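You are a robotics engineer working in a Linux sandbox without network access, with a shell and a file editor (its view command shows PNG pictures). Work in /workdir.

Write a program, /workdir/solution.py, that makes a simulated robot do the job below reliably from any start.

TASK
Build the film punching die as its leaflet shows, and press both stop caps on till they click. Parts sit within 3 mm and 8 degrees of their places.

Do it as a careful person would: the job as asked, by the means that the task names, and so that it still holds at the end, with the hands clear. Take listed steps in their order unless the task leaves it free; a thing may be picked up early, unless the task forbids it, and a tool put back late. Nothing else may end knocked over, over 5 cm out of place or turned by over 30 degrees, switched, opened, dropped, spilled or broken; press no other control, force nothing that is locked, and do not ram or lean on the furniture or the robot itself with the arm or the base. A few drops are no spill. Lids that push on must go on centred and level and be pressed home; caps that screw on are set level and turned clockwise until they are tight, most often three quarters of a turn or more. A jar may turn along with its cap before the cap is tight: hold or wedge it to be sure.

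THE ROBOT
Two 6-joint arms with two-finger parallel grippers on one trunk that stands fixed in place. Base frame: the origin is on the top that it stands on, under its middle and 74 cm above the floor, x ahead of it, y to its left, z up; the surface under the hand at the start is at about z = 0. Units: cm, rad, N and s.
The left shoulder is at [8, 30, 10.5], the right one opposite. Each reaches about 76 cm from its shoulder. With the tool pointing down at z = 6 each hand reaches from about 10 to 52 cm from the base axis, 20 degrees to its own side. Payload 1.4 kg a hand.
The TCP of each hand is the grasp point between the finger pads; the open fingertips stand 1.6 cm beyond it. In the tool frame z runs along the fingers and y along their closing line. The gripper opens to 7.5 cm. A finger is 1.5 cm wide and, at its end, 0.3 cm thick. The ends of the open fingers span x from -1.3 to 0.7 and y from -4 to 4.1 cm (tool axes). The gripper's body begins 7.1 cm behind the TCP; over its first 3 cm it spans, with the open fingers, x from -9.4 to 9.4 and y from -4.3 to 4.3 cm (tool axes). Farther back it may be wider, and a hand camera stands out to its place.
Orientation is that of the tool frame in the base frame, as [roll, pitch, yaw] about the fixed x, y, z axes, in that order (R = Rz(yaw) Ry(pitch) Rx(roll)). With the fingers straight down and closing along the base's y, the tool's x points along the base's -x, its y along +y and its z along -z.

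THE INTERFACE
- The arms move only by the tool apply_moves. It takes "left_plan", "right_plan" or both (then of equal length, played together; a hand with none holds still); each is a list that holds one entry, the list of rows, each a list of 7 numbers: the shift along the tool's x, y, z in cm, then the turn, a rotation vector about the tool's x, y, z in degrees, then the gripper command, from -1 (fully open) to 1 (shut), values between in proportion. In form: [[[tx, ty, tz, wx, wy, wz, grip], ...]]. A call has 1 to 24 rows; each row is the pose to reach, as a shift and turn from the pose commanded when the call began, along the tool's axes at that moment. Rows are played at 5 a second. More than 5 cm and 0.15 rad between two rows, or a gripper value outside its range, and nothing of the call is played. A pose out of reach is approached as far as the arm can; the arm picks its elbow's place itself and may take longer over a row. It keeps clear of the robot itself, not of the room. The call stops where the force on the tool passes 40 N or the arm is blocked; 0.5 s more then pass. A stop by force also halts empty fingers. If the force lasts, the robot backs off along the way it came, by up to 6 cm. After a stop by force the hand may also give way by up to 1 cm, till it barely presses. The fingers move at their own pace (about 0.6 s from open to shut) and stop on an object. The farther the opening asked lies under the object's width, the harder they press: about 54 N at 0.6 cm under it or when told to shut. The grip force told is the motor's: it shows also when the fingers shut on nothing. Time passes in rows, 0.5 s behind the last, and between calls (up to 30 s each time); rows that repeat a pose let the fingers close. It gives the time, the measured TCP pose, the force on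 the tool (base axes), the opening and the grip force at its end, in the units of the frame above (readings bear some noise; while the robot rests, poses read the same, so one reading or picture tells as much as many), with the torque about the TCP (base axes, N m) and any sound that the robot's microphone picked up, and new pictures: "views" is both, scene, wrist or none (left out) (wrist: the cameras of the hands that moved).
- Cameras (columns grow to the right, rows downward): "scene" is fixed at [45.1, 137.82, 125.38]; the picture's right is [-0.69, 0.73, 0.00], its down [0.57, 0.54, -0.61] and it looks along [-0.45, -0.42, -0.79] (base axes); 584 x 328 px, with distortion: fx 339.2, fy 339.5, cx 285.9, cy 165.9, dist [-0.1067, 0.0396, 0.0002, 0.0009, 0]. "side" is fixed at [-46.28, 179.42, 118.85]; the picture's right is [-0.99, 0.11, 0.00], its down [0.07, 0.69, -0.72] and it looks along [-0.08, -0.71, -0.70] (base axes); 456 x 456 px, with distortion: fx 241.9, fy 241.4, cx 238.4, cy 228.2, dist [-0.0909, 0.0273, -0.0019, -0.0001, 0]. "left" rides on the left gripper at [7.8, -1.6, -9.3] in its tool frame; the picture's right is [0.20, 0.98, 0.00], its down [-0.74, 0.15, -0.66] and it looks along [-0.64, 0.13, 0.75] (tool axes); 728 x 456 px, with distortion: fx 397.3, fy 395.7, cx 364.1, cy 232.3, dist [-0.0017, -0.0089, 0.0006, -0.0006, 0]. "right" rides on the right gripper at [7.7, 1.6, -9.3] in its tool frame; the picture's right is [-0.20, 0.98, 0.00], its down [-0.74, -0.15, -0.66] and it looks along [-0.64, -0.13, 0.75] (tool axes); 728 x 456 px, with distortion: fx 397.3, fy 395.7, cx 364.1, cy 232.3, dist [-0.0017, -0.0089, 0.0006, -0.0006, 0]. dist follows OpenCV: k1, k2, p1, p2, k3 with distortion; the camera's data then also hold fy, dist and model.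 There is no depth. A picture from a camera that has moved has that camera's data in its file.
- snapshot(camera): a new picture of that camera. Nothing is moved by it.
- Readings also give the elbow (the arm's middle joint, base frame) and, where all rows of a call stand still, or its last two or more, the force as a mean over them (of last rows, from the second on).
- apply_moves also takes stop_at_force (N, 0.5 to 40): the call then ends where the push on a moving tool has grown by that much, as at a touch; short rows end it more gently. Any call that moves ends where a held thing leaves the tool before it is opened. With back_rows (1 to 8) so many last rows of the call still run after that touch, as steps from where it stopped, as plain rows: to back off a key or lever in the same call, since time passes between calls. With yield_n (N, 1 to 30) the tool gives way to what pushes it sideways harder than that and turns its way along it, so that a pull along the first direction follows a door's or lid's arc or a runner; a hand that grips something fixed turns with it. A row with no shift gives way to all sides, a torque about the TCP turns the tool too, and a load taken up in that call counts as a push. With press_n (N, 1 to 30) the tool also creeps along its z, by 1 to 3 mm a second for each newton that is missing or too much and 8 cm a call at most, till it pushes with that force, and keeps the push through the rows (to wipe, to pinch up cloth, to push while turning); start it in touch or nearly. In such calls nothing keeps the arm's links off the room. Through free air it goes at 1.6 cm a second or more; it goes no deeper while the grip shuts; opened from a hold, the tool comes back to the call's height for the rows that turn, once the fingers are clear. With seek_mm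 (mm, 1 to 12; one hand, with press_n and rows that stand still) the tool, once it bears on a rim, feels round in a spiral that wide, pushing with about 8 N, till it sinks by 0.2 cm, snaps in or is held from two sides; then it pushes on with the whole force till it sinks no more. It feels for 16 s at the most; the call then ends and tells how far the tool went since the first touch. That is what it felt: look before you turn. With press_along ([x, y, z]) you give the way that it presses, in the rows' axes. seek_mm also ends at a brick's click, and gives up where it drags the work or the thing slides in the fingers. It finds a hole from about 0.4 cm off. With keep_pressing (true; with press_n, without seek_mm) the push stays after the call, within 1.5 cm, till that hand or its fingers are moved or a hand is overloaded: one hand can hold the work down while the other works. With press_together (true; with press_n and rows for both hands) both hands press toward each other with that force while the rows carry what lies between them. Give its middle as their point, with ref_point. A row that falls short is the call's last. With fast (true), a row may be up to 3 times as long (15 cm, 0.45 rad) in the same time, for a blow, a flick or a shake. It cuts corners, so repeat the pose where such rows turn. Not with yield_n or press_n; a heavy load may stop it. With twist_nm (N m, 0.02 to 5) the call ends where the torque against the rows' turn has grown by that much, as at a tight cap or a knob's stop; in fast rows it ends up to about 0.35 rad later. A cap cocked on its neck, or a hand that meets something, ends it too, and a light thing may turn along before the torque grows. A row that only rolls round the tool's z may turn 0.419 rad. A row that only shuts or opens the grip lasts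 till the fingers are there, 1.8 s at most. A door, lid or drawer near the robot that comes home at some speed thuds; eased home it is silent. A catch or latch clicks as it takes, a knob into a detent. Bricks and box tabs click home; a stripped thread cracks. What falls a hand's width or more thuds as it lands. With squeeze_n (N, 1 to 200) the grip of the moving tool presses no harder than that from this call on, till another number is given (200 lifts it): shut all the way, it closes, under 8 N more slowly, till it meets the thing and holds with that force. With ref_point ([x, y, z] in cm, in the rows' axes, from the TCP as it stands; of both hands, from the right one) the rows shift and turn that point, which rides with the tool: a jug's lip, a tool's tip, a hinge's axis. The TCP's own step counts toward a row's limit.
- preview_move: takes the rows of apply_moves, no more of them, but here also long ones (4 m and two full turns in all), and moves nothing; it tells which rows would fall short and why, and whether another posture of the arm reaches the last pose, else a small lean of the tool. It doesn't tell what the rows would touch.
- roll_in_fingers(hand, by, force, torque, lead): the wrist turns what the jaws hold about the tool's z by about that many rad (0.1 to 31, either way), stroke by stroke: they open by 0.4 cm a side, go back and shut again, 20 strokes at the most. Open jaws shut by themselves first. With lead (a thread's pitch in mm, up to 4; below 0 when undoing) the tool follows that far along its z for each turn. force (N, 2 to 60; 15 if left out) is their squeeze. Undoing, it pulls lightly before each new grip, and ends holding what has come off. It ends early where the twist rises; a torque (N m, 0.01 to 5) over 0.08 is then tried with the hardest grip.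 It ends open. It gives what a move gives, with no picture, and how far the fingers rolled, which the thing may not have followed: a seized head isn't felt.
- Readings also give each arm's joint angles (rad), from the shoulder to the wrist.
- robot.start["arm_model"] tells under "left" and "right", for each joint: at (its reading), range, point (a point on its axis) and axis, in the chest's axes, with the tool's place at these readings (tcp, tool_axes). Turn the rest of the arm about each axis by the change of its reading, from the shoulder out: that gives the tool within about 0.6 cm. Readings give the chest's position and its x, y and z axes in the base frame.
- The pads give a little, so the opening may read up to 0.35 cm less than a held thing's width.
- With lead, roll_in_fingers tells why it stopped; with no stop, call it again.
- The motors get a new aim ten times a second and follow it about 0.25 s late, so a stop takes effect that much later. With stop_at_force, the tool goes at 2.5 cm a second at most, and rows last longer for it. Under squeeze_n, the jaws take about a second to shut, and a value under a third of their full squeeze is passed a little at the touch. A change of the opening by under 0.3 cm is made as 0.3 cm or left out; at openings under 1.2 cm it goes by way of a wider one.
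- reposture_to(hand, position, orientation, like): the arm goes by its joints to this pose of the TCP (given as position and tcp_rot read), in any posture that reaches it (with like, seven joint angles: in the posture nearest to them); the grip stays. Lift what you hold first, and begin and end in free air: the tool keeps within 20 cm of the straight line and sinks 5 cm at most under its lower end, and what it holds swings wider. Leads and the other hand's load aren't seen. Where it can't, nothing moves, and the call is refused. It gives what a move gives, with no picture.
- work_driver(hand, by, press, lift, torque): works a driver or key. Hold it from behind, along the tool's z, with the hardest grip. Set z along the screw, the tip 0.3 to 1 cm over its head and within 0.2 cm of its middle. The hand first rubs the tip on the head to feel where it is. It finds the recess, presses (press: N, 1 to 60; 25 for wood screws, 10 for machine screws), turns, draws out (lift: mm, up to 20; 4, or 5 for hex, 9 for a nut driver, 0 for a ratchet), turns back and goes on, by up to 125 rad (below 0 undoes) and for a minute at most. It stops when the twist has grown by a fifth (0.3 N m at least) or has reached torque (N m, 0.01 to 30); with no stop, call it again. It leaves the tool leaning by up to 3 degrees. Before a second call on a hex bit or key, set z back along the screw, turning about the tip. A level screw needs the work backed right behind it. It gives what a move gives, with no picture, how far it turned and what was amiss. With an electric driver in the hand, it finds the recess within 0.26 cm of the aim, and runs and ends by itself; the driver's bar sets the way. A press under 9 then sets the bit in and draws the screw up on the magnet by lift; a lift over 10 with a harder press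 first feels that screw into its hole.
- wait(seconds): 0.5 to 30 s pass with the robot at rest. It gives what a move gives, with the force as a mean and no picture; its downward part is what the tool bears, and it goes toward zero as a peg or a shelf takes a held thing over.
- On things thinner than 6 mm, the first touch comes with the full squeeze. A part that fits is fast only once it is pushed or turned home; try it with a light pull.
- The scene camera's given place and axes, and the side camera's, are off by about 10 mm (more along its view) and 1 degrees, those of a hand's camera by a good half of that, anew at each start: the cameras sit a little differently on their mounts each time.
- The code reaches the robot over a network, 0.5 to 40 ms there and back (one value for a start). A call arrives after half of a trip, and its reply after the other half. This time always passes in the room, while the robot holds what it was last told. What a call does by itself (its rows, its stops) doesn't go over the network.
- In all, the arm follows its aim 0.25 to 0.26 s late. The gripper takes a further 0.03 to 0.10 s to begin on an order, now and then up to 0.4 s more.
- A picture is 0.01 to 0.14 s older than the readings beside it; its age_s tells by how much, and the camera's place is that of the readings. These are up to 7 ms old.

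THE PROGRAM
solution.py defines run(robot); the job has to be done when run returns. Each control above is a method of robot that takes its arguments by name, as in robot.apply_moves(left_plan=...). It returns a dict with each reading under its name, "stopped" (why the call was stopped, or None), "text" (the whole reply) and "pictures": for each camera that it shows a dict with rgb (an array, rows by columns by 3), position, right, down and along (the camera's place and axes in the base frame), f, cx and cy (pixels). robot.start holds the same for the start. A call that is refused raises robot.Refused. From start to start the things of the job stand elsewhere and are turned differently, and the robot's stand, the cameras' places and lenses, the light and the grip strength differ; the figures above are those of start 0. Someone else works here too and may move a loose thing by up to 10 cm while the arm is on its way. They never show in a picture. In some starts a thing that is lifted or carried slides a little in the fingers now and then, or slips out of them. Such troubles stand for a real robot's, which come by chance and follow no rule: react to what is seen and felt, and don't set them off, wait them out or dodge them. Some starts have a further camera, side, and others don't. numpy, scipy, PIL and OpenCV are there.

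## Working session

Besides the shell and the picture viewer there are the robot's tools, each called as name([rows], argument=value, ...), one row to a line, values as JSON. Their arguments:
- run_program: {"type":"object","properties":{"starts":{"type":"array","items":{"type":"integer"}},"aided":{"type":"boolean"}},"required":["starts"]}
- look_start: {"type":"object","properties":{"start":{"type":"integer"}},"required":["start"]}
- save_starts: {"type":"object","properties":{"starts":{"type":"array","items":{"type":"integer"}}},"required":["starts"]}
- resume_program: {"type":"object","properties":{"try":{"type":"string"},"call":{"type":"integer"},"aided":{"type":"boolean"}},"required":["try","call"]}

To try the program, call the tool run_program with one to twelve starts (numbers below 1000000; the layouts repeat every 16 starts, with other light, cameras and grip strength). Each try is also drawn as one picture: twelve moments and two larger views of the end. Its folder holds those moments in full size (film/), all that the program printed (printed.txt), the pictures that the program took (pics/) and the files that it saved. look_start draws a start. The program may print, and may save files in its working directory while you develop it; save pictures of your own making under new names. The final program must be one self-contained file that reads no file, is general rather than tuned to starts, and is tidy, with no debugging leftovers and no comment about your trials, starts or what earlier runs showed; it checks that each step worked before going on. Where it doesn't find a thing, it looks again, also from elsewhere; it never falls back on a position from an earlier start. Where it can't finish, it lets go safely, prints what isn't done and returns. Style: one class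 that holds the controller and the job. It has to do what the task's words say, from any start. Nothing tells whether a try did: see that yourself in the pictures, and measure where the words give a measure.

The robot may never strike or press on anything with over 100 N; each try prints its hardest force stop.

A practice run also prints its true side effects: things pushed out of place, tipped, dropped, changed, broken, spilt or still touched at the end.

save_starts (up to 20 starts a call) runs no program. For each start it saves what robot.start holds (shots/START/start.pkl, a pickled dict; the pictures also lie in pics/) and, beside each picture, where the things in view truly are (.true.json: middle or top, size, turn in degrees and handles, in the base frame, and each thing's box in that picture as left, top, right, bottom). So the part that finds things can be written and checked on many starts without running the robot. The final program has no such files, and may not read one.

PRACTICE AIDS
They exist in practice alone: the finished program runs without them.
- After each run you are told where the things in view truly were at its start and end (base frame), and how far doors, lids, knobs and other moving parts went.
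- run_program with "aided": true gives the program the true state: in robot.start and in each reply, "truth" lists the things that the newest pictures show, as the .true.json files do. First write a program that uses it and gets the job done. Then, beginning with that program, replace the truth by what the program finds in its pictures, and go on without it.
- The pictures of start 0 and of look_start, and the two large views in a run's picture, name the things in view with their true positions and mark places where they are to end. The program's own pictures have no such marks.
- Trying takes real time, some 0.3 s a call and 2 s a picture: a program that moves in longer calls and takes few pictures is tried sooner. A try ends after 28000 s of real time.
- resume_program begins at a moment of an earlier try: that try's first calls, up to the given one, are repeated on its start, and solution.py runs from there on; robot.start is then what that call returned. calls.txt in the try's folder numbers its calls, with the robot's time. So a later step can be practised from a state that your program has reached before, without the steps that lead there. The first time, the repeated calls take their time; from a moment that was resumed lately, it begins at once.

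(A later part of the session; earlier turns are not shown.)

```bash
cd /workdir && cat src/e_control.py
```

```text
# ---------------------------------------------------------------- the controller and the job

HOME = np.array([0.0, -0.3, 1.62, 1.44, 1.57, 0.0])
TRAVEL = np.array([-0.1, 1.7, 1.44, 1.57])
# Views from above: the side that the camera looks to, and the arm's heading (inward is positive).
SWEEP = ((1, -0.2), (1, 0.4), (1, 0.85), (-1, 1.15), (-1, 0.6), (-1, 0.0))
OUTER_SWEEP = ((-1, -0.6), (-1, -1.2), (1, -1.5), (1, -0.85))
MARKS = ("base", "rack", "die plate", "guide plate", "top plate")
LOOSE = ("top plate", "guide plate", "die plate", "window punch", "spring", "spring", "cap", "cap", "square punch", "pilot punch")
TIGHT = ("dowel", "cap")
GOOD_FIT, FAIR_FIT = 0.75, 0.55
ATTEMPTS, SEARCHES, TAPS = 8, 3, 14
REGRASP_COST = 4.0
MOST_FORCE = 39


def overhead(side, heading):
    return HOME + (heading, 0, 0, 0, -0.43 * side, 1.9 * side)


def grip_for(opening):
    return float(np.clip(1 - opening / 3.75, -1, 1))


def caught(off):
    """About how likely a guide's lead-in is to catch a part that comes down so far off its middle."""
    return np.exp(-0.5 * np.square(norm(off[..., :2]) / 0.1))


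def nearest_alike(name, pose, to):
    """Of the poses in which a thing looks the same, the one turned most like another."""
    turned = yaw_of(inv(pose) @ to)
    step = 2 * np.pi / KINDS[name].turns if KINDS[name].turns else 1e-9
    return pose @ flat(0, 0, np.rint(turned / step) * step)


class Setback(Exception):
    """Something went amiss that a new attempt may mend."""


class DieBuilder:
    def __init__(self, robot):
        self.robot = robot
        self.arms = {hand: new_arm(robot.start, hand) for hand in HANDS}
        self.things, self.sightings, self.clicked, self.base = [], [], False, None
        self.random, self.whim = np.random.default_rng(0), 0.0
        self.read(robot.start)
        for hand, arm in self.arms.items():
            arm.hand, arm.aim, arm.grip, arm.held, arm.bench, arm.stations = hand, arm.joints, -1.0, None, None, []
            arm.is_down = False
            arm.view = new_view(robot.start["pictures"][hand])
            arm.mount = inv(forward(arm, arm.joints)[0]) @ arm.view.given

    # ------------------------------------------------------------ moving

    def read(self, reply):
        self.reply = reply
        for sound in re.findall(r"snap|click|pop", " ".join(re.findall(r"heard.*", reply.get("text", "")))):
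            self.clicked = sound != "pop"
        for hand, arm in self.arms.items():
            if hand + "_position" in reply:
                pose = frame(Rotation.from_euler("xyz", reply[hand + "_tcp_rot"]).as_matrix(), reply[hand + "_position"])
                arm.joints = inverse(arm, pose, np.array(reply[hand + "_joint angles"])[JOINTS], arm.low - 0.1, arm.high + 0.1)[0]
                arm.opening, arm.force = reply[hand + "_gripper_width"], np.array(reply[hand + "_ft_force"])

    @staticmethod
    def rows(arm, start, path):
        steps = twist(inv(forward(arm, start)[0]) @ forward(arm, np.array(path))[0])
        return [[[*map(float, step[:3]), *map(float, step[3:] / DEG), arm.grip] for step in steps]]

    def play(self, arm, path, **options):
        """Plays a list of joint angles, one a row. True if the arm was not stopped on the way."""
        for first in range(0, len(path), 24):
            part = path[first:first + 24]
            self.read(self.robot.apply_moves(**{arm.hand + "_plan": self.rows(arm, arm.aim, part)}, views="none", **options))
            stopped = self.reply["stopped"] or "out of reach" in self.reply["text"]
            arm.aim = arm.joints if stopped else part[-1]
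            if arm.held and arm.opening < arm.width - 0.4:
                thing, arm.held = arm.held, None
                thing.state, thing.pose = "lost", self.tool(arm) @ arm.hold
                raise Setback(f"the {thing.name} slipped out of the fingers")
            if stopped:
                return False
        return True

    @staticmethod
    def swing(arm, start, end, pace=1.0):
        """Rows that turn the joints evenly from start to end, easing in and out."""
        poses = forward(arm, np.linspace(start, end, 21))[0]
        steps = twist(inv(poses[:-1]) @ poses[1:])
        count = int(20 * 1.3 * max(norm(steps[:, :3]).max() / 4.8, norm(steps[:, 3:]).max() / 0.145) / pace) + 1
        speed = np.minimum(1, np.minimum(np.arange(count) + 1, count - np.arange(count)) / (1 + min(3, count // 4)))
        return [start + (end - start) * part for part in np.cumsum(speed) / speed.sum()]

    @staticmethod
    def line(arm, start, end, step=1.5):
        """Rows that take the tool straight from start to end."""
        first, last = forward(arm, np.array([start, end]))[0]
        whole = twist(inv(first) @ last)
        parts = np.linspace(0, 1, int(max(norm(whole[:3]) / step, norm(whole[3:]) / 0.08)) + 2)[1:]
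        poses = np.array([first @ untwist(whole * part) for part in parts])
        return list(inverse(arm, poses, start + np.outer(parts, end - start), arm.low - 0.1, arm.high + 0.1)[0])

    def open_to(self, arm, opening, **options):
        arm.grip = grip_for(opening)
        self.play(arm, [arm.aim] * 4, **options)

    def tool(self, arm):
        return true_tool(arm, arm.joints)

    def move(self, arm, tool, step=1.0, **options):
        """Moves straight to a tool pose, allowing for how far the arm now rests from its aim."""
        aim = np.clip(arm.aim + joints_for(arm, tool, arm.joints)[0] - arm.joints, arm.low + 0.005, arm.high - 0.005)
        return self.play(arm, self.line(arm, arm.aim, aim, step) + [aim], **options)

    def settle(self, arm, tool, within=0.08, tries=3):
        """Moves warily to a tool pose and corrects till the readings agree with it."""
        for _ in range(tries):
            self.move(arm, tool, 0.5, stop_at_force=15)
            off = twist(inv(self.tool(arm)) @ tool)
            if norm(off[:3]) < within and norm(off[3:]) < within / 8:
                return
        if norm(off[:3]) > 0.9:
            raise Setback("the hand does not get to its place")

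    def press(self, arm, tool, force):
        """Pushes down to a tool pose with a force. The joints' friction may pass for a touch, so it pushes again
        till the hand gets no further, and somewhat harder while the hand stays short of the pose. True if it met something."""
        most = min(force + 10, MOST_FORCE)
        for _ in range(6):
            before, deep = self.tool(arm)[2, 3], shift(z=-1 - force / 4) @ tool
            if self.move(arm, deep, max(0.2, (before - deep[2, 3]) / 21), stop_at_force=force):
                break
            if before - self.tool(arm)[2, 3] < 0.12:
                if self.tool(arm)[2, 3] < tool[2, 3] + 0.35 or force >= most:
                    break
                force = min(force + 5, most)
        met = "force" in (self.reply["stopped"] or "")
        self.relax(arm)
        return met

    def relax(self, arm):
        """Takes off the pressure that is left where the aim lies far beyond the hand."""
        if norm(np.subtract(*forward(arm, np.array([arm.aim, arm.joints]))[0][:, :3, 3])) > 1.5:
            self.play(arm, self.line(arm, arm.aim, arm.joints))

    def lift(self, arm, rise):
        """Rises straight up."""
        tool = shift(z=rise) @ self.tool(arm)
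        aim = np.clip(joints_for(arm, shift(z=0.4) @ tool, arm.joints)[0], arm.low + 0.005, arm.high - 0.005)
        path = self.line(arm, arm.aim, arm.joints) + self.line(arm, arm.joints, aim, 0.6) + [aim]
        if self.play(arm, path) and self.tool(arm)[2, 3] < tool[2, 3] - 0.2:
            self.move(arm, tool, 0.6)

    def make_way(self, arm):
        for other in self.arms.values():
            if other is not arm and abs(other.aim[0]) > 0.05:
                self.play(other, self.swing(other, other.aim, HOME))

    def come_down(self, arm, tool, rise):
        """From the travel posture to a rise over a tool pose."""
        self.make_way(arm)
        travel, overhead, near, _ = self.way_down(arm, tool, rise)
        arm.is_down = True
        if not self.play(arm, self.swing(arm, arm.aim, travel) + self.swing(arm, travel, overhead, 0.7) + self.swing(arm, overhead, near, 0.4) + [near]):
            raise Setback("the arm was stopped on its way")
        self.move(arm, shift(z=rise) @ tool)

    def go_up(self, arm, rise=0.0):
        """Straight up by a rise, and on to the travel posture."""
        if arm.is_down:
            travel, overhead, _, _ = self.way_down(arm, self.tool(arm), rise)
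            if rise and self.tool(arm)[2, 3] < 14:
                self.lift(arm, rise)
            arm.is_down = not self.play(arm, self.swing(arm, arm.aim, overhead, 0.4) + self.swing(arm, overhead, travel, 0.7))

    # ------------------------------------------------------------ looking

    def look(self, arm):
        """A picture of the resting hand's camera, with the place that the calibration gives it."""
        view = new_view(self.robot.snapshot(camera=arm.hand)["pictures"][arm.hand])
        view.hand, view.joints, view.opening, view.labels = arm.hand, arm.joints, arm.opening, None
        view.riders = [(hand_shape(arm.opening + 0.6 * bool(arm.held)), np.eye(4))] + ([(arm.held.kind.shape, arm.hold)] if arm.held else [])
        self.settle_view(view)
        return view

    def settle_view(self, view):
        view.tool = true_tool(self.arms[view.hand], view.joints)
        view.camera = view.tool @ self.arms[view.hand].mount

    def labelled(self, view):
        if view.labels is None:
            arm = self.arms[view.hand]
            view.labels = colour_labels(view, arm.bench, [(shape, inv(arm.mount) @ pose) for shape, pose in view.riders])
        return view, view.camera

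    def sight(self, view, movers, without=()):
        """What fit takes: these shapes in a view, with the hand and the other things in front of them."""
        riders = view.riders[:1] if any(t.state == "held" for t in without) else view.riders
        blockers = [(shape, view.tool @ pose) for shape, pose in riders]
        blockers += [(t.kind.shape, t.pose) for t in self.things if t.state not in ("held", "lost") and all(t is not other for other in without)
                     and min(norm(t.pose[:2, 3] - pose[:2, 3]) for _, pose in movers) < 22]
        return view, view.camera, movers, blockers

    def fit_thing(self, view, name, pose, spread, without=()):
        found = fit([self.sight(view, [(KINDS[name].shape, pose)], without)], pose, np.array(spread))
        found.pose = found.move @ pose
        return found

    def named(self, name, state=None):
        return [t for t in self.things if t.name == name and state in (None, t.state)]

    def add_thing(self, name, pose, state="loose"):
        self.things.append(Bag(name=name, kind=KINDS[name], pose=pose, state=state, mark=Bag(pose=pose), on=None, set_down=False))
        return self.things[-1]

    def note_sighting(self, view, thing, found):
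        self.sightings.append(new_sighting(self.arms[view.hand], view, view.camera, thing.mark, found.pose, found.info))

    def recalibrate(self):
        """Fits the arms and marks anew; what sits on the base or the rack goes along with it."""
        calibrate(self.arms, self.sightings)
        for thing in self.things:
            if thing.name in MARKS and thing.state in ("fixed", "loose") and thing.mark:
                for rider in self.things:
                    if rider.on is thing:
                        rider.pose = thing.mark.pose @ inv(thing.pose) @ rider.pose
                thing.pose = thing.mark.pose

    # ------------------------------------------------------------ the survey

    def sweep(self, arm, stations, wink=True):
        """Pictures from above; to wink is to open and shut the fingers in turn."""
        views = []
        for k, station in enumerate(stations):
            self.make_way(arm)
            arm.grip, goal = -1.0 if wink and k % 2 == 0 else 1.0, overhead(*station)
            if self.play(arm, self.swing(arm, arm.aim, goal) + [goal] * 2):
                views.append(self.look(arm))
                arm.stations += [station] * wink
        return views

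    def find_mount(self, arm, views):
        """Finds where the camera sits on the hand from the outline of the fingers, open and shut."""
        mount = inv(forward(arm, views[0].joints)[0]) @ views[0].given
        sights = []
        for group in ([v for v in views if v.opening > 5], [v for v in views if v.opening < 5]):
            mean = Bag(lens=group[0].lens, rgb=np.mean([v.rgb for v in group], 0))
            sights.append((mean, mount, [(finger_outline(np.mean([v.opening for v in group])), np.eye(4))], []))
        best = max((fit(sights, mount, np.array([0.7] * 3 + [0.6 * DEG] * 3), seed) for seed in range(3)), key=lambda found: found.share)
        arm.mount, arm.bench = inv(best.move) @ mount, bench_colour(views)

    def spot_marks(self, views, names=MARKS):
        """Seeks large things in each view by itself. A plate that was dropped may lie aslant on something."""
        spotted = []
        for view in views:
            self.settle_view(view)
            grid = new_grid((0, view.camera[1, 3] - 36), (60, view.camera[1, 3] + 36), 0.4)
            for name in names:
                kind = KINDS[name]
                chart = colour_map([self.labelled(view)], kind.colour, grid, kind.top, 0.55)
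                fits = [self.fit_thing(view, name, flat(x, y, yaw + flip), (0.5, 0.5, 1.2, 0.06, 0.06, 0.04), self.things)
                        for _, x, y, yaw in find_outline(chart, grid, kind.outline, kind.turns, 2, 1.05) for flip in (0, np.pi)[:3 - kind.turns]]
                found = max(fits, key=lambda f: f.share * (f.count > 90), default=None)
                if found and found.share > GOOD_FIT + 0.03 and found.count > 90:
                    spotted.append(Bag(view=view, name=name, share=found.share, pose=found.pose))
        for spot in sorted(spotted, key=lambda spot: -spot.share):
            present = [t for t in self.things if t.state != "lost"]
            thing = next((t for t in present if t.name == spot.name), None)
            pose = nearest_alike(spot.name, spot.pose, thing.pose if thing else np.eye(4))
            if any(t is not thing and t.state == "loose" and norm(t.pose[:2, 3] - pose[:2, 3]) < 2.5 for t in present):
                continue
            thing = thing or self.add_thing(spot.name, flat(*pose[:2, 3], yaw_of(pose)), "fixed" if spot.name in MARKS[:2] else "loose")
            if self.base and (pose[2, 3] > 0.8 or pose[2, 2] < np.cos(5 * DEG)):
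                thing.pose, thing.mark = pose, None
            elif thing.mark:
                self.note_sighting(spot.view, thing, self.fit_thing(spot.view, spot.name, pose, (0.05, 0.05, 0.1, 0.005, 0.005, 0.005), self.things))

    def measure_marks(self, view, slack=1.0):
        """Notes where a view shows the large things whose places are known."""
        for thing in self.things:
            if thing.name in MARKS and thing.state in ("fixed", "loose") and thing.mark and norm(thing.pose[:2, 3] - view.camera[:2, 3]) < 45:
                found = self.fit_thing(view, thing.name, thing.pose, slack * np.array([0.3, 0.3, 0.3, 0.012, 0.012, 0.012]), [thing])
                if found.share > GOOD_FIT and found.count > 70:
                    self.note_sighting(view, thing, found)

    def bench_beyond(self, arm, station, views):
        """Whether the views show bench under and beyond the place of the hand at a station."""
        place = forward(arm, overhead(*station))[0][:2, 3]
        place = place + 7 * unit(place - arm.points[0, :2])
        return colour_map([self.labelled(v) for v in views], "bench", new_grid(place - 6, place + 6, 0.5), 0).mean() > 0

    def survey(self, veer):
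        """Looks over the bench with both hands and calibrates them on what they see."""
        views = {}
        for arm in self.arms.values():
            self.play(arm, self.swing(arm, arm.aim, HOME))
        for hand, arm in self.arms.items():
            views[hand] = self.sweep(arm, [(side, min(heading + veer, 1.15)) for side, heading in SWEEP])
            if arm.bench is None:
                self.find_mount(arm, views[hand])
            self.spot_marks(views[hand])
        for hand, arm in self.arms.items():
            if any(np.sign(arm.points[0, 1]) * base.pose[1, 3] > 15 for base in self.named("base")):
                for station in OUTER_SWEEP:
                    if not self.bench_beyond(arm, station, views[hand]):
                        break
                    views[hand] += self.sweep(arm, [station])
                self.spot_marks(views[hand][len(SWEEP):])
        views = sum(views.values(), [])
        if self.sightings:
            self.recalibrate()
            self.sightings = []
            for view in views:
                self.settle_view(view)
                self.measure_marks(view, 1.5)
            self.recalibrate()
        for view in views:
            self.settle_view(view)
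        return views

    # ------------------------------------------------------------ finding the parts

    def candidates(self, name, views):
        """Places where the views show such a part standing free on the bench: (merit, pose)."""
        kind, sights, spotted, out = KINDS[name], [self.labelled(view) for view in views], [], []
        for view, camera in sights:
            grid = new_grid((0, camera[1, 3] - 33), (62, camera[1, 3] + 33), 0.15)
            chart = colour_map([(view, camera)], kind.colour, grid, kind.top)
            spotted += [Bag(view=view, score=score, pose=flat(*place)) for score, *place in find_outline(chart, grid, kind.outline, kind.turns, 6)]
        while spotted:
            best = max(spotted, key=lambda spot: spot.score)
            near = [norm(spot.pose[:2, 3] - best.pose[:2, 3]) < 1.5 for spot in spotted]
            group, spotted = ([spot for spot, close in zip(spotted, near) if close == side] for side in (True, False))
            top = carry(best.pose, [(0, 0, kind.top)])
            watchers = sum(in_sight(view, camera, top, self.sight(view, [(kind.shape, best.pose)])[3])[0]
                           and abs(top[0, 1] - camera[1, 3]) < 31 for view, camera in sights)
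            support = sum(spot.score for spot in group) / max(watchers, len(group))
            grid = new_grid(top[0, :2] - 14, top[0, :2] + 14, 0.4)
            around = carry(best.pose, np.c_[kind.outline + 1.5 * unit(kind.outline), np.zeros(len(kind.outline))])[None, :, :2]
            if support < 0.6 or sample(colour_map(sights, "bench", grid, 0.5), (around - grid.low) / grid.cell).mean() < -0.3:
                continue
            for flip in (0, np.pi)[:1 + (kind.turns == 1)]:
                poses = [spot.pose @ flat(0, 0, flip + np.pi * (kind.turns == 1 and spot.pose[:2, 0] @ best.pose[:2, 0] < 0)) for spot in group]
                fits = [self.fit_thing(spot.view, name, pose, (0.2, 0.2, 0.3, 0.004, 0.004, 0.08 if kind.turns else 1e-3)) for spot, pose in zip(group, poses)]
                weights = [1e-6 + found.count * found.share ** 4 for found in fits]
                place = np.average([found.pose[:2, 3] for found in fits], 0, weights)
                share = np.average([found.share for found in fits], weights=[1 + found.count for found in fits])
                out.append((support / 2 + share, flat(*place, yaw_of(fits[np.argmax(weights)].pose)), support, share))
        return out
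```

```bash
cd /workdir && cat src/f_plan.py
```

```text
    def find_parts(self, views):
        """Adds the loose parts that the views show and that are not known yet."""
        def missing(name):
            return len(self.named(name)) - len(self.named(name, "lost")) < LOOSE.count(name)

        wanted = list(filter(missing, dict.fromkeys(LOOSE)))
        self.spot_marks(views, [name for name in wanted if name in MARKS])
        offers = [(merit, name, pose) for name in wanted if name not in MARKS for merit, pose in self.candidates(name, views)]
        for merit, name, pose in sorted(offers, key=lambda offer: -offer[0]):
            if merit > (1.38 if KINDS[name].colour == "pale" else 1.15) and missing(name) and self.clearance(pose[None, :3, 3] + 0.3 * UP, None) > 0.4:
                self.add_thing(name, pose)

    def map_clutter(self, views):
        """Heights that the things which are not of this job may have: no higher than the lowest
        point through which bench is seen, and no steeper than a leaflet on its stand."""
        grid = new_grid((-10, -90), (80, 90), 0.5)
        sights = [self.labelled(view) for view in views]

        def bench_through(z):
            seen = sum(from_above(view, camera, (view.labels == 1).astype(np.float32), grid, z) for view, camera in sights)
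            return cv2.morphologyEx((seen > 0.8).astype(np.uint8), cv2.MORPH_OPEN, np.ones((2, 2)))

        free = bench_through(0)
        for thing in self.things:
            corners = carry(thing.pose, np.c_[thing.kind.outline + 2.5 * unit(thing.kind.outline), np.zeros(len(thing.kind.outline))])
            cv2.fillConvexPoly(free, np.rint((corners[:, :2] - grid.low) / grid.cell).astype(np.int32), 1)
        free = cv2.morphologyEx(free, cv2.MORPH_CLOSE, np.ones((4, 4)))
        inland = grid.cell * cv2.distanceTransform(1 - free, cv2.DIST_L2, 5)
        grid.heights = np.where(free, -9, np.minimum(1.5 + 2 * inland, 27)).astype(np.float32)
        for z in (9, 7, 5, 3):
            grid.heights[(bench_through(z) > 0) & (grid.heights > z)] = z
        self.clutter = grid

    # ------------------------------------------------------------ planning

    def over_clutter(self, points):
        cells = np.clip(np.rint((points[..., :2] - self.clutter.low) / self.clutter.cell).astype(int), 0, np.array(self.clutter.size) - 1)
        return points[..., 2] - self.clutter.heights[cells[..., 1], cells[..., 0]]

    def clearance(self, points, without):
        """The least gap between each set of points and the known things."""
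        gaps, middle = np.full(points.shape[:-1], 3.0), points.reshape(-1, 3).mean(0)
        for thing in self.things:
            if thing is not without and thing.state not in ("held", "lost") and norm(thing.pose[:2, 3] - middle[:2]) < 28:
                low = points[..., 2] < carry(thing.pose, thing.kind.shape.corners)[:, 2].max() + 0.75
                gaps[low] = np.minimum(gaps[low], gap_to(thing.kind.shape, thing.pose, points[low]))
        return gaps.min(-1)

    def rate(self, arm, thing, pose, rise, slack, spot):
        """For each grasp of a part at a pose, the joint angles and a cost: low where the arm is at ease there and
        a rise higher, the fingers have room to open by the slack, and the camera sees the spot."""
        grasps = GRASPS[thing.name]
        tools = pose @ grasps.poses
        joints, miss = joints_for(arm, np.array([tools, shift(z=rise) @ tools]))
        margin = np.minimum(joints - arm.low, arm.high - joints).min((0, 2))
        reach = norm(tools[:, :2, 3] - arm.points[0, :2])
        costs = np.where((miss.max(0) < 0.05) & (margin > 0.04), grasps.costs + 0.1 / np.maximum(margin, 0.04) + np.square(reach / 35), np.inf)
        chosen = np.flatnonzero(costs < np.inf)
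        if len(chosen):
            hands = {width: hand_points(min(width + 2 * slack, 7.5)) for width in set(grasps.widths)}
            points = np.array([carry(tools[k], hands[grasps.widths[k]]) for k in chosen])
            gap = self.clearance(points, thing)
            costs[chosen] += np.where(gap > 0.12, 0.6 / np.maximum(gap, 0.12), np.inf) + 0.7 * np.maximum(0, 2 - self.over_clutter(points).min(-1))
            tall = [t for t in self.things if t is not thing and t.state in ("fixed", "seated") and norm(t.pose[:2, 3] - spot[:2]) < 16]
            ring = spot + np.c_[circle(0, 0, 0.5, 6), np.full(6, 0.1)]
            for k in chosen[costs[chosen] < np.inf] if tall else ():
                eye = (tools[k] @ arm.mount)[:3, 3] + UP * rise / 2
                costs[k] += 2 * np.any([hidden(t.kind.shape, t.pose, eye, ring) for t in tall], 0).mean()
        costs += self.whim * self.random.random(len(costs))
        return Bag(arm=arm, tools=tools, costs=costs, rise=rise, tried=set(), spot=None)

    def rate_pick(self, arm, thing, pose):
        """Beside a small part the fingers first feel for the bench, so they need room down there."""
        tips = GRASPS[thing.name].height if (thing.on or thing).name in MARKS else 0.15
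        lowest = shift(z=tips - GRASPS[thing.name].height) @ pose
        return self.rate(arm, thing, lowest, OVER_PARTS - tips, 0.7, pose[:3, 3] + UP * 0.7 * thing.kind.top)

    def rate_place(self, arm, thing, pose, rise):
        return self.rate(arm, thing, pose, rise + 0.8, 0.35, pose[:3, 3] + UP * (rise if thing.name not in MARKS else 9))

    def rate_spot(self, arm, thing, spot):
        rated = self.rate_place(arm, thing, spot, OVER_PARTS - 0.8)
        rated.spot = spot
        return rated

    @staticmethod
    def way_down(arm, tool, rise):
        """Joint angles from the travel posture down to a tool pose: travel, overhead, a rise over it, there."""
        there = joints_for(arm, tool)[0]
        near = joints_for(arm, shift(z=rise) @ tool, there)[0]
        axis = np.cross(UP, unit(tool[:3, 3] - arm.points[0]))
        place = np.r_[tool[:2, 3], max(15.0, tool[2, 3] + rise + 1.5)]
        joints, miss = joints_for(arm, np.array([frame(frame(-lean * unit(axis))[:3, :3] @ tool[:3, :3], place) for lean in np.arange(0, 0.9, 0.05)]), near)
        overhead = joints[np.argmin(np.maximum(miss, 0.05) + 30 * np.maximum(0, np.maximum(arm.low - joints, joints - arm.high).max(-1) + 0.03))]
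        travel = np.r_[min(overhead[0], 1.05), TRAVEL, np.clip(overhead[5], -1.9, 1.9)]
        return [travel, np.clip(overhead, arm.low + 0.03, arm.high - 0.03), near, there]

    def passable(self, rated, k):
        """Whether the arm gets to a grasp without meeting itself; with little room to spare, it costs more."""
        if k in rated.tried:
            return True
        rated.tried.add(k)
        arm, tool = rated.arm, rated.tools[k]
        stops = [arm.aim] + self.way_down(arm, tool, rated.rise)
        path = [joints for a, b, count in zip(stops, stops[1:], (5, 6, 3, 2)) for joints in np.linspace(a, b, count + 1)[1:]]
        for room, more in ((1.2, 2.5), (0.4, np.inf)):
            around = joints_for(arm, np.array([shift(x, y, -room / 2) @ tool for x, y in circle(0, 0, room, 6)]), stops[-1])[0]
            if "short" not in self.robot.preview_move(**{arm.hand + "_plan": self.rows(arm, arm.aim, path + list(around))})["text"]:
                return room > 1
            rated.costs[k] += more
        return False

    def best_pair(self, thing, pairs, checked=True):
        """Of rated picks and places, the cheapest two that one grasp joins."""
        while pairs:
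            totals = np.array([np.where(GRASPS[thing.name].alike, pick.costs[:, None] + place.costs, np.inf) for pick, place in pairs])
            which, i, j = np.unravel_index(totals.argmin(), totals.shape)
            pick, place = pairs[which]
            if totals.min() == np.inf:
                break
            if not checked or self.passable(pick, i) and self.passable(place, j):
                return Bag(arm=pick.arm, cost=totals.min(), grasp=i, pick=pick, place=place, regrasp=j)
        return None

    def free_spots(self, thing, count=6):
        """Poses in which a part can be set down on the bench, with room round it."""
        base = self.base.pose
        rim = np.array([(x, y, 0.3) for x, y in thing.kind.outline + 1.0 * unit(thing.kind.outline)])
        rim = np.vstack([np.linspace(a, b, 1 + int(norm(b - a)), endpoint=False) for a, b in zip(rim, np.roll(rim, 1, 0))] + [[(0, 0, 0.3)]])
        yaws = np.arange(0, 2 * np.pi / thing.kind.turns, np.pi / 6) if thing.kind.turns else [0.0]
        offers = []
        for x in np.arange(14, 47, 2.0):
            for y in base[1, 3] + np.arange(-36, 31, 2.0):
                poses = np.array([flat(x, y, yaw) for yaw in yaws])
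                points = np.array([carry(pose, rim) for pose in poses])
                gaps = np.where(self.over_clutter(points).min(-1) > 0, self.clearance(points, thing), -1)
                hands = {min(self.arms.values(), key=lambda arm: norm(arm.points[0, :2] - pose[:2, 3])).hand for pose in (base, thing.pose)}
                strain = max(abs(norm(self.arms[hand].points[0, :2] - (x, y)) - 28) for hand in hands)
                if gaps.max() > 0.5:
                    offers.append((strain / 6 - gaps.mean(), poses[gaps > 0.5]))
        spots = []
        for _, poses in sorted(offers, key=lambda offer: offer[0]):
            if len(spots) < count and all(norm(poses[0, :2, 3] - other[0, :2, 3]) > 5 for other in spots):
                spots.append(poses)
        return [pose for poses in spots for pose in poses]

    def plan(self, thing, seat, rise):
        """How to bring a part to its seat, or where no grasp does that well, to a spot on the bench from which one does."""
        arms = list(self.arms.values())
        picks, places = [self.rate_pick(arm, thing, thing.pose) for arm in arms], [self.rate_place(arm, thing, seat, rise) for arm in arms]
        direct = self.best_pair(thing, list(zip(picks, places)))
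        ideal = min(pick.costs.min() for pick in picks) + min(place.costs.min() for place in places)
        if direct and (direct.cost < ideal + REGRASP_COST or thing.set_down or thing.on):
            return direct
        ways = [Bag(there=[(pick, self.rate_spot(pick.arm, thing, spot)) for pick in picks if pick.costs.min() < np.inf],
                    onward=[(self.rate_pick(arm, thing, spot), place) for arm, place in zip(arms, places)]) for spot in self.free_spots(thing)]

        def cost(way, checked=False):
            legs = [self.best_pair(thing, pairs, checked) for pairs in (way.there, way.onward)]
            return sum(leg.cost for leg in legs) if all(legs) else np.inf

        while ways:
            way = min(ways, key=cost)
            hoped = cost(way)
            if not hoped < (direct.cost + REGRASP_COST / 2 if direct else np.inf):
                break
            if cost(way, True) <= hoped:
                return self.best_pair(thing, way.there)
        return direct
```

```bash
cd /workdir && cat src/g_job.py
```

```text
    # ------------------------------------------------------------ following the parts by sight

    def learn(self, arm):
        """A picture that also improves the calibration."""
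        view = self.look(arm)
        self.measure_marks(view, 1.7)
        self.recalibrate()
        self.settle_view(view)
        return view

    def sharpen(self, view, thing, spread):
        """Fits a standing thing, or what it stands on, anew to a picture. False if it is not there.
        A small part does not show how far away it is, so it keeps its height."""
        seen = thing.on or thing
        group = [t for t in self.things if t is seen or t.on is seen]
        movers = [t for t in group if t is seen or t.name in MARKS]
        large = seen.name in MARKS
        tilt = 0.04 * spread if large else 0.002
        turn = spread / (2 + norm(seen.kind.outline).max()) if seen.kind.turns else 1e-4
        spreads = np.array([spread, spread, spread if large or spread > 0.1 else 0.02, tilt, tilt, turn])
        best = None
        for x, y in spread * np.vstack([(0, 0), circle(0, 0, 1.2, 6), circle(0, 0, 2.4, 10)]):
            start = shift(x, y)
            found = fit([self.sight(view, [(t.kind.shape, start @ t.pose) for t in movers], movers)], start @ seen.pose, spreads)
            if best is None or found.share > best.share + 0.06:
                best, move = found, found.move @ start
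            if best.share > GOOD_FIT or spread < 0.3:
                break
        if best.share < FAIR_FIT:
            return False
        height = seen.pose[2, 3]
        for moved in group:
            moved.pose = move @ moved.pose
        if not large:
            self.slide_to(view, seen, height)
        return True

    @staticmethod
    def slide_to(view, thing, height):
        """Shifts a thing along the line of sight to a height."""
        ray = carry(thing.pose, UP * thing.kind.top) - view.camera[:3, 3]
        thing.pose = shift(*ray * (height - thing.pose[2, 3]) / ray[2]) @ thing.pose

    def see_hold(self, view):
        """Fits the held part to a picture, also where it has slid in the fingers. A small part does not
        show how far away it is, so it is only shifted across the line of sight."""
        arm = self.arms[view.hand]
        shape, pads = arm.held.kind.shape, UP * (TOUCH - 0.8)
        ray = pads - arm.mount[:3, 3]
        along = view.tool @ frame((0, np.arctan2(ray[0], ray[2]), 0), pads)
        sights = [self.sight(view, [(shape, view.tool @ arm.taken)], [arm.held])]
        depth = 0.7 if arm.held.name in MARKS else 0.002
        best = near = fit(sights, along, np.array([0.06, 0.05, 0.06 * depth, 0.002, 0.002, 0.002]))
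        for slide, swing in ((0.3, 0.03), (0.6, 0.08)):
            if best.share < 0.85:
                found = fit(sights, along, np.array([slide, 0.05, slide * depth, 0.002, swing, 0.002]))
                best = found if found.share > best.share + 0.1 + abs(found.x[4]) else best
        if best.share > FAIR_FIT:
            arm.hold = inv(view.tool) @ best.move @ view.tool @ arm.taken
            arm.taken = arm.taken if best is near else arm.hold
            view.riders[1] = (shape, arm.hold)

    def offset(self, view, goal, spread=0.1):
        """How far a picture shows the held part from a goal on the base."""
        self.see_hold(view)
        if not self.sharpen(view, self.base, spread):
            self.sharpen(view, self.base, 0.5)
        return twist(inv(self.base.pose @ goal) @ view.tool @ self.arms[view.hand].hold)[:3]

    def height_over_seat(self, arm, thing):
        """How far over its seat a picture shows a part that has been let go; None if it is not in its guide."""
        view = self.look(arm)
        thing.state, thing.on = "placed", None
        self.sharpen(view, self.base, 0.2)
        thing.pose = self.base.pose @ thing.seat
        tilt = 0.02 if thing.name in MARKS else 0.003
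        found = self.fit_thing(view, thing.name, thing.pose, (0.03, 0.03, 0.4, tilt, tilt, 0.01), [thing])
        if found.share < FAIR_FIT:
            thing.state = "lost"
            return None
        thing.state, thing.on = "seated", self.base
        return found.x[2]

    # ------------------------------------------------------------ picking up and setting down

    def pick(self, thing, plan):
        arm, grasps = plan.arm, GRASPS[thing.name]
        grasp, width = grasps.poses[plan.grasp], grasps.widths[plan.grasp]

        def tips_at(height):
            return thing.pose @ shift(z=height - grasps.height) @ grasp

        def follow(view, spread):
            if not any(self.sharpen(view, thing, wide) for wide in sorted({spread, 0.6})):
                thing.state = "lost"
                raise Setback(f"the {thing.name} is not where it was seen")
            return view

        arm.grip = grip_for(width + 1.6)
        self.come_down(arm, plan.pick.tools[plan.grasp], plan.pick.rise)
        follow(self.learn(arm), 0.6)
        self.settle(arm, tips_at(thing.kind.top + 0.5), 0.15, 2)
        view = follow(self.look(arm), 0.2)
        if (thing.on or thing).name not in MARKS:
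            self.settle(arm, tips_at(1.0), 0.15, 2)
            touched = self.press(arm, tips_at(0), 9)
            error = self.tool(arm)[2, 3] - tips_at(0)[2, 3]
            if touched and abs(error) > 1.5:
                raise Setback(f"the fingers do not get down beside the {thing.name}")
            self.slide_to(view, thing, thing.pose[2, 3] + error * touched)
            self.lift(arm, grasps.height)
        self.settle(arm, tips_at(grasps.height))
        follow(self.look(arm), 0.1)
        off = twist(inv(self.tool(arm)) @ thing.pose @ grasp)
        self.open_to(arm, 0, squeeze_n=grasps.squeeze)
        if not -0.45 < arm.opening - width < 0.15:
            self.open_to(arm, width + 1.6)
            thing.state = "lost"
            raise Setback(f"the fingers did not get hold of the {thing.name}")
        # The pads square a part up and centre it; only its place and pitch between them stay as they were.
        arm.hold = arm.taken = frame((0, off[4], 0), (off[0], 0, off[2])) @ inv(grasp)
        arm.held, arm.grasp, arm.width = thing, plan.grasp, arm.opening
        thing.state, thing.on = "held", None
        self.lift(arm, plan.pick.rise)
        self.go_up(arm)

    def let_go(self, arm):
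        thing, arm.held = arm.held, None
        thing.state, thing.pose = "lost", self.tool(arm) @ arm.hold
        self.open_to(arm, GRASPS[thing.name].widths[arm.grasp] + 0.7)
        return thing

    def held_as(self, plan, pose):
        """The pose that the held part has when it is laid at a pose with the planned grasp."""
        poses = GRASPS[plan.arm.held.name].poses
        return pose @ poses[plan.regrasp] @ inv(poses[plan.grasp])

    def set_down(self, plan):
        """Stands the held part on the bench, at the planned spot."""
        arm, goal = plan.arm, self.held_as(plan, plan.place.spot)
        self.come_down(arm, goal @ inv(arm.hold), OVER_PARTS)
        self.see_hold(self.learn(arm))
        self.settle(arm, shift(z=1.0) @ goal @ inv(arm.hold))
        self.press(arm, goal @ inv(arm.hold), 8)
        thing = self.let_go(arm)
        thing.pose = flat(*thing.pose[:2, 3], yaw_of(thing.pose))
        thing.mark, thing.set_down = Bag(pose=thing.pose), True
        self.lift(arm, OVER_PARTS - GRASPS[thing.name].height)
        if self.sharpen(self.look(arm), thing, 0.4):
            thing.state = "loose"
        self.go_up(arm)

    # ------------------------------------------------------------ seating

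    def enter(self, arm, goal, rise):
        """Brings the held part into its guide. Each time that it lands on the rim tells something about
        the error of the pictures, most of which lies along the line of sight; the next try allows for it."""
        def tool_at(error, height):
            return self.base.pose @ goal @ shift(*error + UP * height) @ inv(arm.hold)

        self.come_down(arm, tool_at(np.zeros(3), 0), rise + 1.2)
        self.offset(self.learn(arm), goal, 0.3)
        ray = unit(carry(inv(arm.hold), arm.mount[:3, 3]))
        causes = np.vstack([0.04 * np.eye(3), 0.09 * ray, 0.05 * unit(ray * (1, 1, 0))])
        errors = (self.random.standard_normal((900, 5)) * self.random.choice((1, 1, 3), (900, 5))) @ causes
        errors = np.vstack([errors, -errors]) * (0.5 if arm.held.name in MARKS else 1)
        weights, alike = np.ones(len(errors)), caught(errors[:, None] - errors)
        for _ in range(TAPS):
            error = np.average(errors, 0, weights * alike[(alike @ weights).argmax()])
            for height in (0.6, 0.3, 0.3):
                self.settle(arm, tool_at(error, rise + height), 0.05)
                off = self.offset(self.look(arm), goal) - error
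                if norm(off[:2]) < 0.08 and off[2] < rise + 0.45:
                    break
            self.press(arm, tool_at(error, rise - 0.1), 10)
            off = self.offset(self.look(arm), goal)
            if 0.3 < rise - (off - error)[2] < 0.6:
                self.press(arm, shift(z=-0.6) @ self.tool(arm), GRASPS[arm.held.name].push)
                off = self.offset(self.look(arm), goal)
            if rise - (off - error)[2] > 0.6:
                if norm((off - error)[:2]) < 0.6:
                    return off[2]
                self.lift(arm, rise - off[2])
            below = rise - (off - errors)[:, 2]
            weights *= (1 - 0.8 * caught(off - errors)) * (0.03 + np.exp(-0.5 * np.square((below - 0.04) / 0.09)))
            self.lift(arm, 0.4)
        raise Setback(f"the {arm.held.name} does not go in")

    def tamp(self, arm, thing):
        """Presses a part that has been let go home with the shut fingertips."""
        top = carry(thing.pose, UP * thing.kind.shape.corners[:, 2].max())
        tool = frame(self.tool(arm)[:3, :3], top) @ shift(z=-TOUCH)
        self.settle(arm, shift(z=1.5) @ tool, 0.15, 2)
        self.open_to(arm, 0)
        self.settle(arm, shift(z=0.8) @ tool)
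        self.press(arm, tool, MOST_FORCE if thing.name in TIGHT else 15)
        self.lift(arm, 1.5)
        self.open_to(arm, 4)

    def seat(self, plan, seat, rise):
        """Puts the held part on its seat, and sees (for a cap: also hears) that it is home."""
        arm, thing, grasps = plan.arm, plan.arm.held, GRASPS[plan.arm.held.name]
        goal, thing.seat, self.clicked = self.held_as(plan, seat), seat, False

        def is_home(height):
            return self.clicked if thing.name == "cap" else height < 0.25

        height = self.enter(arm, goal, rise)
        if height > 1.5:
            self.move(arm, self.base.pose @ goal @ shift(z=0.7) @ inv(arm.hold), 0.4, stop_at_force=15)
        for force in (grasps.push, 30, MOST_FORCE) if thing.name in TIGHT else (grasps.push,):
            self.press(arm, self.base.pose @ goal @ inv(arm.hold), force)
            if is_home(self.offset(self.look(arm), goal)[2]):
                break
        self.let_go(arm)
        self.lift(arm, max(thing.kind.top + 0.6 - grasps.height, 1.5))
        height = self.height_over_seat(arm, thing)
        for _ in range(3 * (thing.name != "spring")):
            if height is not None and not is_home(height):
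                self.tamp(arm, thing)
                height = self.height_over_seat(arm, thing)
        self.go_up(arm, rise)
        if height is None:
            raise Setback(f"the {thing.name} is not on its seat")
        return is_home(height)

    # ------------------------------------------------------------ the job

    def take_stock(self):
        for veer in (0, 0.25, 0.12):
            views = self.survey(veer)
            if self.named("base") and self.named("rack"):
                break
        else:
            raise Setback("the die's base or the dowel rack is nowhere to be seen")
        self.base, rack = self.named("base")[0], self.named("rack")[0]
        for x, y in RACK_DOWELS:
            self.add_thing("dowel", rack.pose @ shift(x, y)).on = rack
        self.find_parts(views)
        self.map_clutter(views)

    def search(self, name, effort):
        """Looks for a part: first from the stations that best see where it last was, then from all, shifted anew each time."""
        stations = [(arm, station) for arm in self.arms.values() for station in arm.stations]
        lost = self.named(name, "lost")
        if lost and not effort:
            points = np.c_[np.vstack([circle(*lost[-1].pose[:2, 3], radius) for radius in (3, 8)]), np.ones(32)]

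            def worth(pair):
                arm, station = pair
                tool = true_tool(arm, overhead(*station))
                seen = in_sight(arm.view, tool @ arm.mount, points, [(hand_shape(7.5), tool)])
                return (seen / norm(points - (tool @ arm.mount)[:3, 3]) ** 2).sum()

            best = sorted(map(worth, stations))[-4]
            stations = [pair for pair in stations if worth(pair) >= best]
        views = []
        for arm in self.arms.values():
            headings = [heading for _, heading in arm.stations]
            views += self.sweep(arm, [(side, float(np.clip(heading + (0, 0.25, -0.25)[effort % 3], min(headings), max(headings))))
                                      for owner, (side, heading) in stations if owner is arm], False)
        self.find_parts(views)

    def put_aside(self, arm):
        """Stands the held part on a free spot, to be taken anew."""
        thing = arm.held
        pick = Bag(arm=arm, costs=np.where(np.arange(len(GRASPS[thing.name].poses)) == arm.grasp, 0, np.inf), tried={arm.grasp})
        plan = self.best_pair(thing, [(pick, self.rate_spot(arm, thing, spot)) for spot in self.free_spots(thing)])
        if not plan:
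            raise Setback(f"there is no room to set the {thing.name} down")
        self.set_down(plan)

    def install(self, name, seat, rise):
        """Does one step of the leaflet. True once the part is seen on its seat."""
        searches = 0
        for attempt in range(ATTEMPTS):
            try:
                for arm in self.arms.values():
                    self.go_up(arm, 3.0)
                    if arm.held:
                        self.put_aside(arm)
                while not self.named(name, "loose") and searches < SEARCHES:
                    self.search(name, searches)
                    searches += 1
                if not self.named(name, "loose"):
                    print(f"The {name} is nowhere to be seen.")
                    return False
                place, self.whim = self.base.pose @ seat, 0.5 * attempt
                thing = min(self.named(name, "loose"), key=lambda t: norm(t.pose[:2, 3] - place[:2, 3]))
                plan = self.plan(thing, place, rise)
                if not plan:
                    thing.state = "lost"
                    raise Setback(f"no grasp reaches the {name}")
                self.pick(thing, plan)
                searches = 0
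                if plan.place.spot is not None:
                    self.set_down(plan)
                else:
                    return self.seat(plan, seat, rise)
            except Setback as setback:
                print(f"Trying again: {setback}.")
        return False

    def build(self):
        todo = list(STEPS)
        try:
            self.take_stock()
            while todo and self.install(*todo[0]):
                todo.pop(0)
        except (Setback, self.robot.Refused) as trouble:
            print(f"Giving up: {trouble}.")
        for arm in self.arms.values():
            self.go_up(arm, 3.0)
            self.play(arm, self.swing(arm, arm.aim, HOME))
        print("Not done: " + ", ".join(name for name, _, _ in todo) if todo else "The die is built and both caps have clicked.")


def run(robot):
    DieBuilder(robot).build()
```

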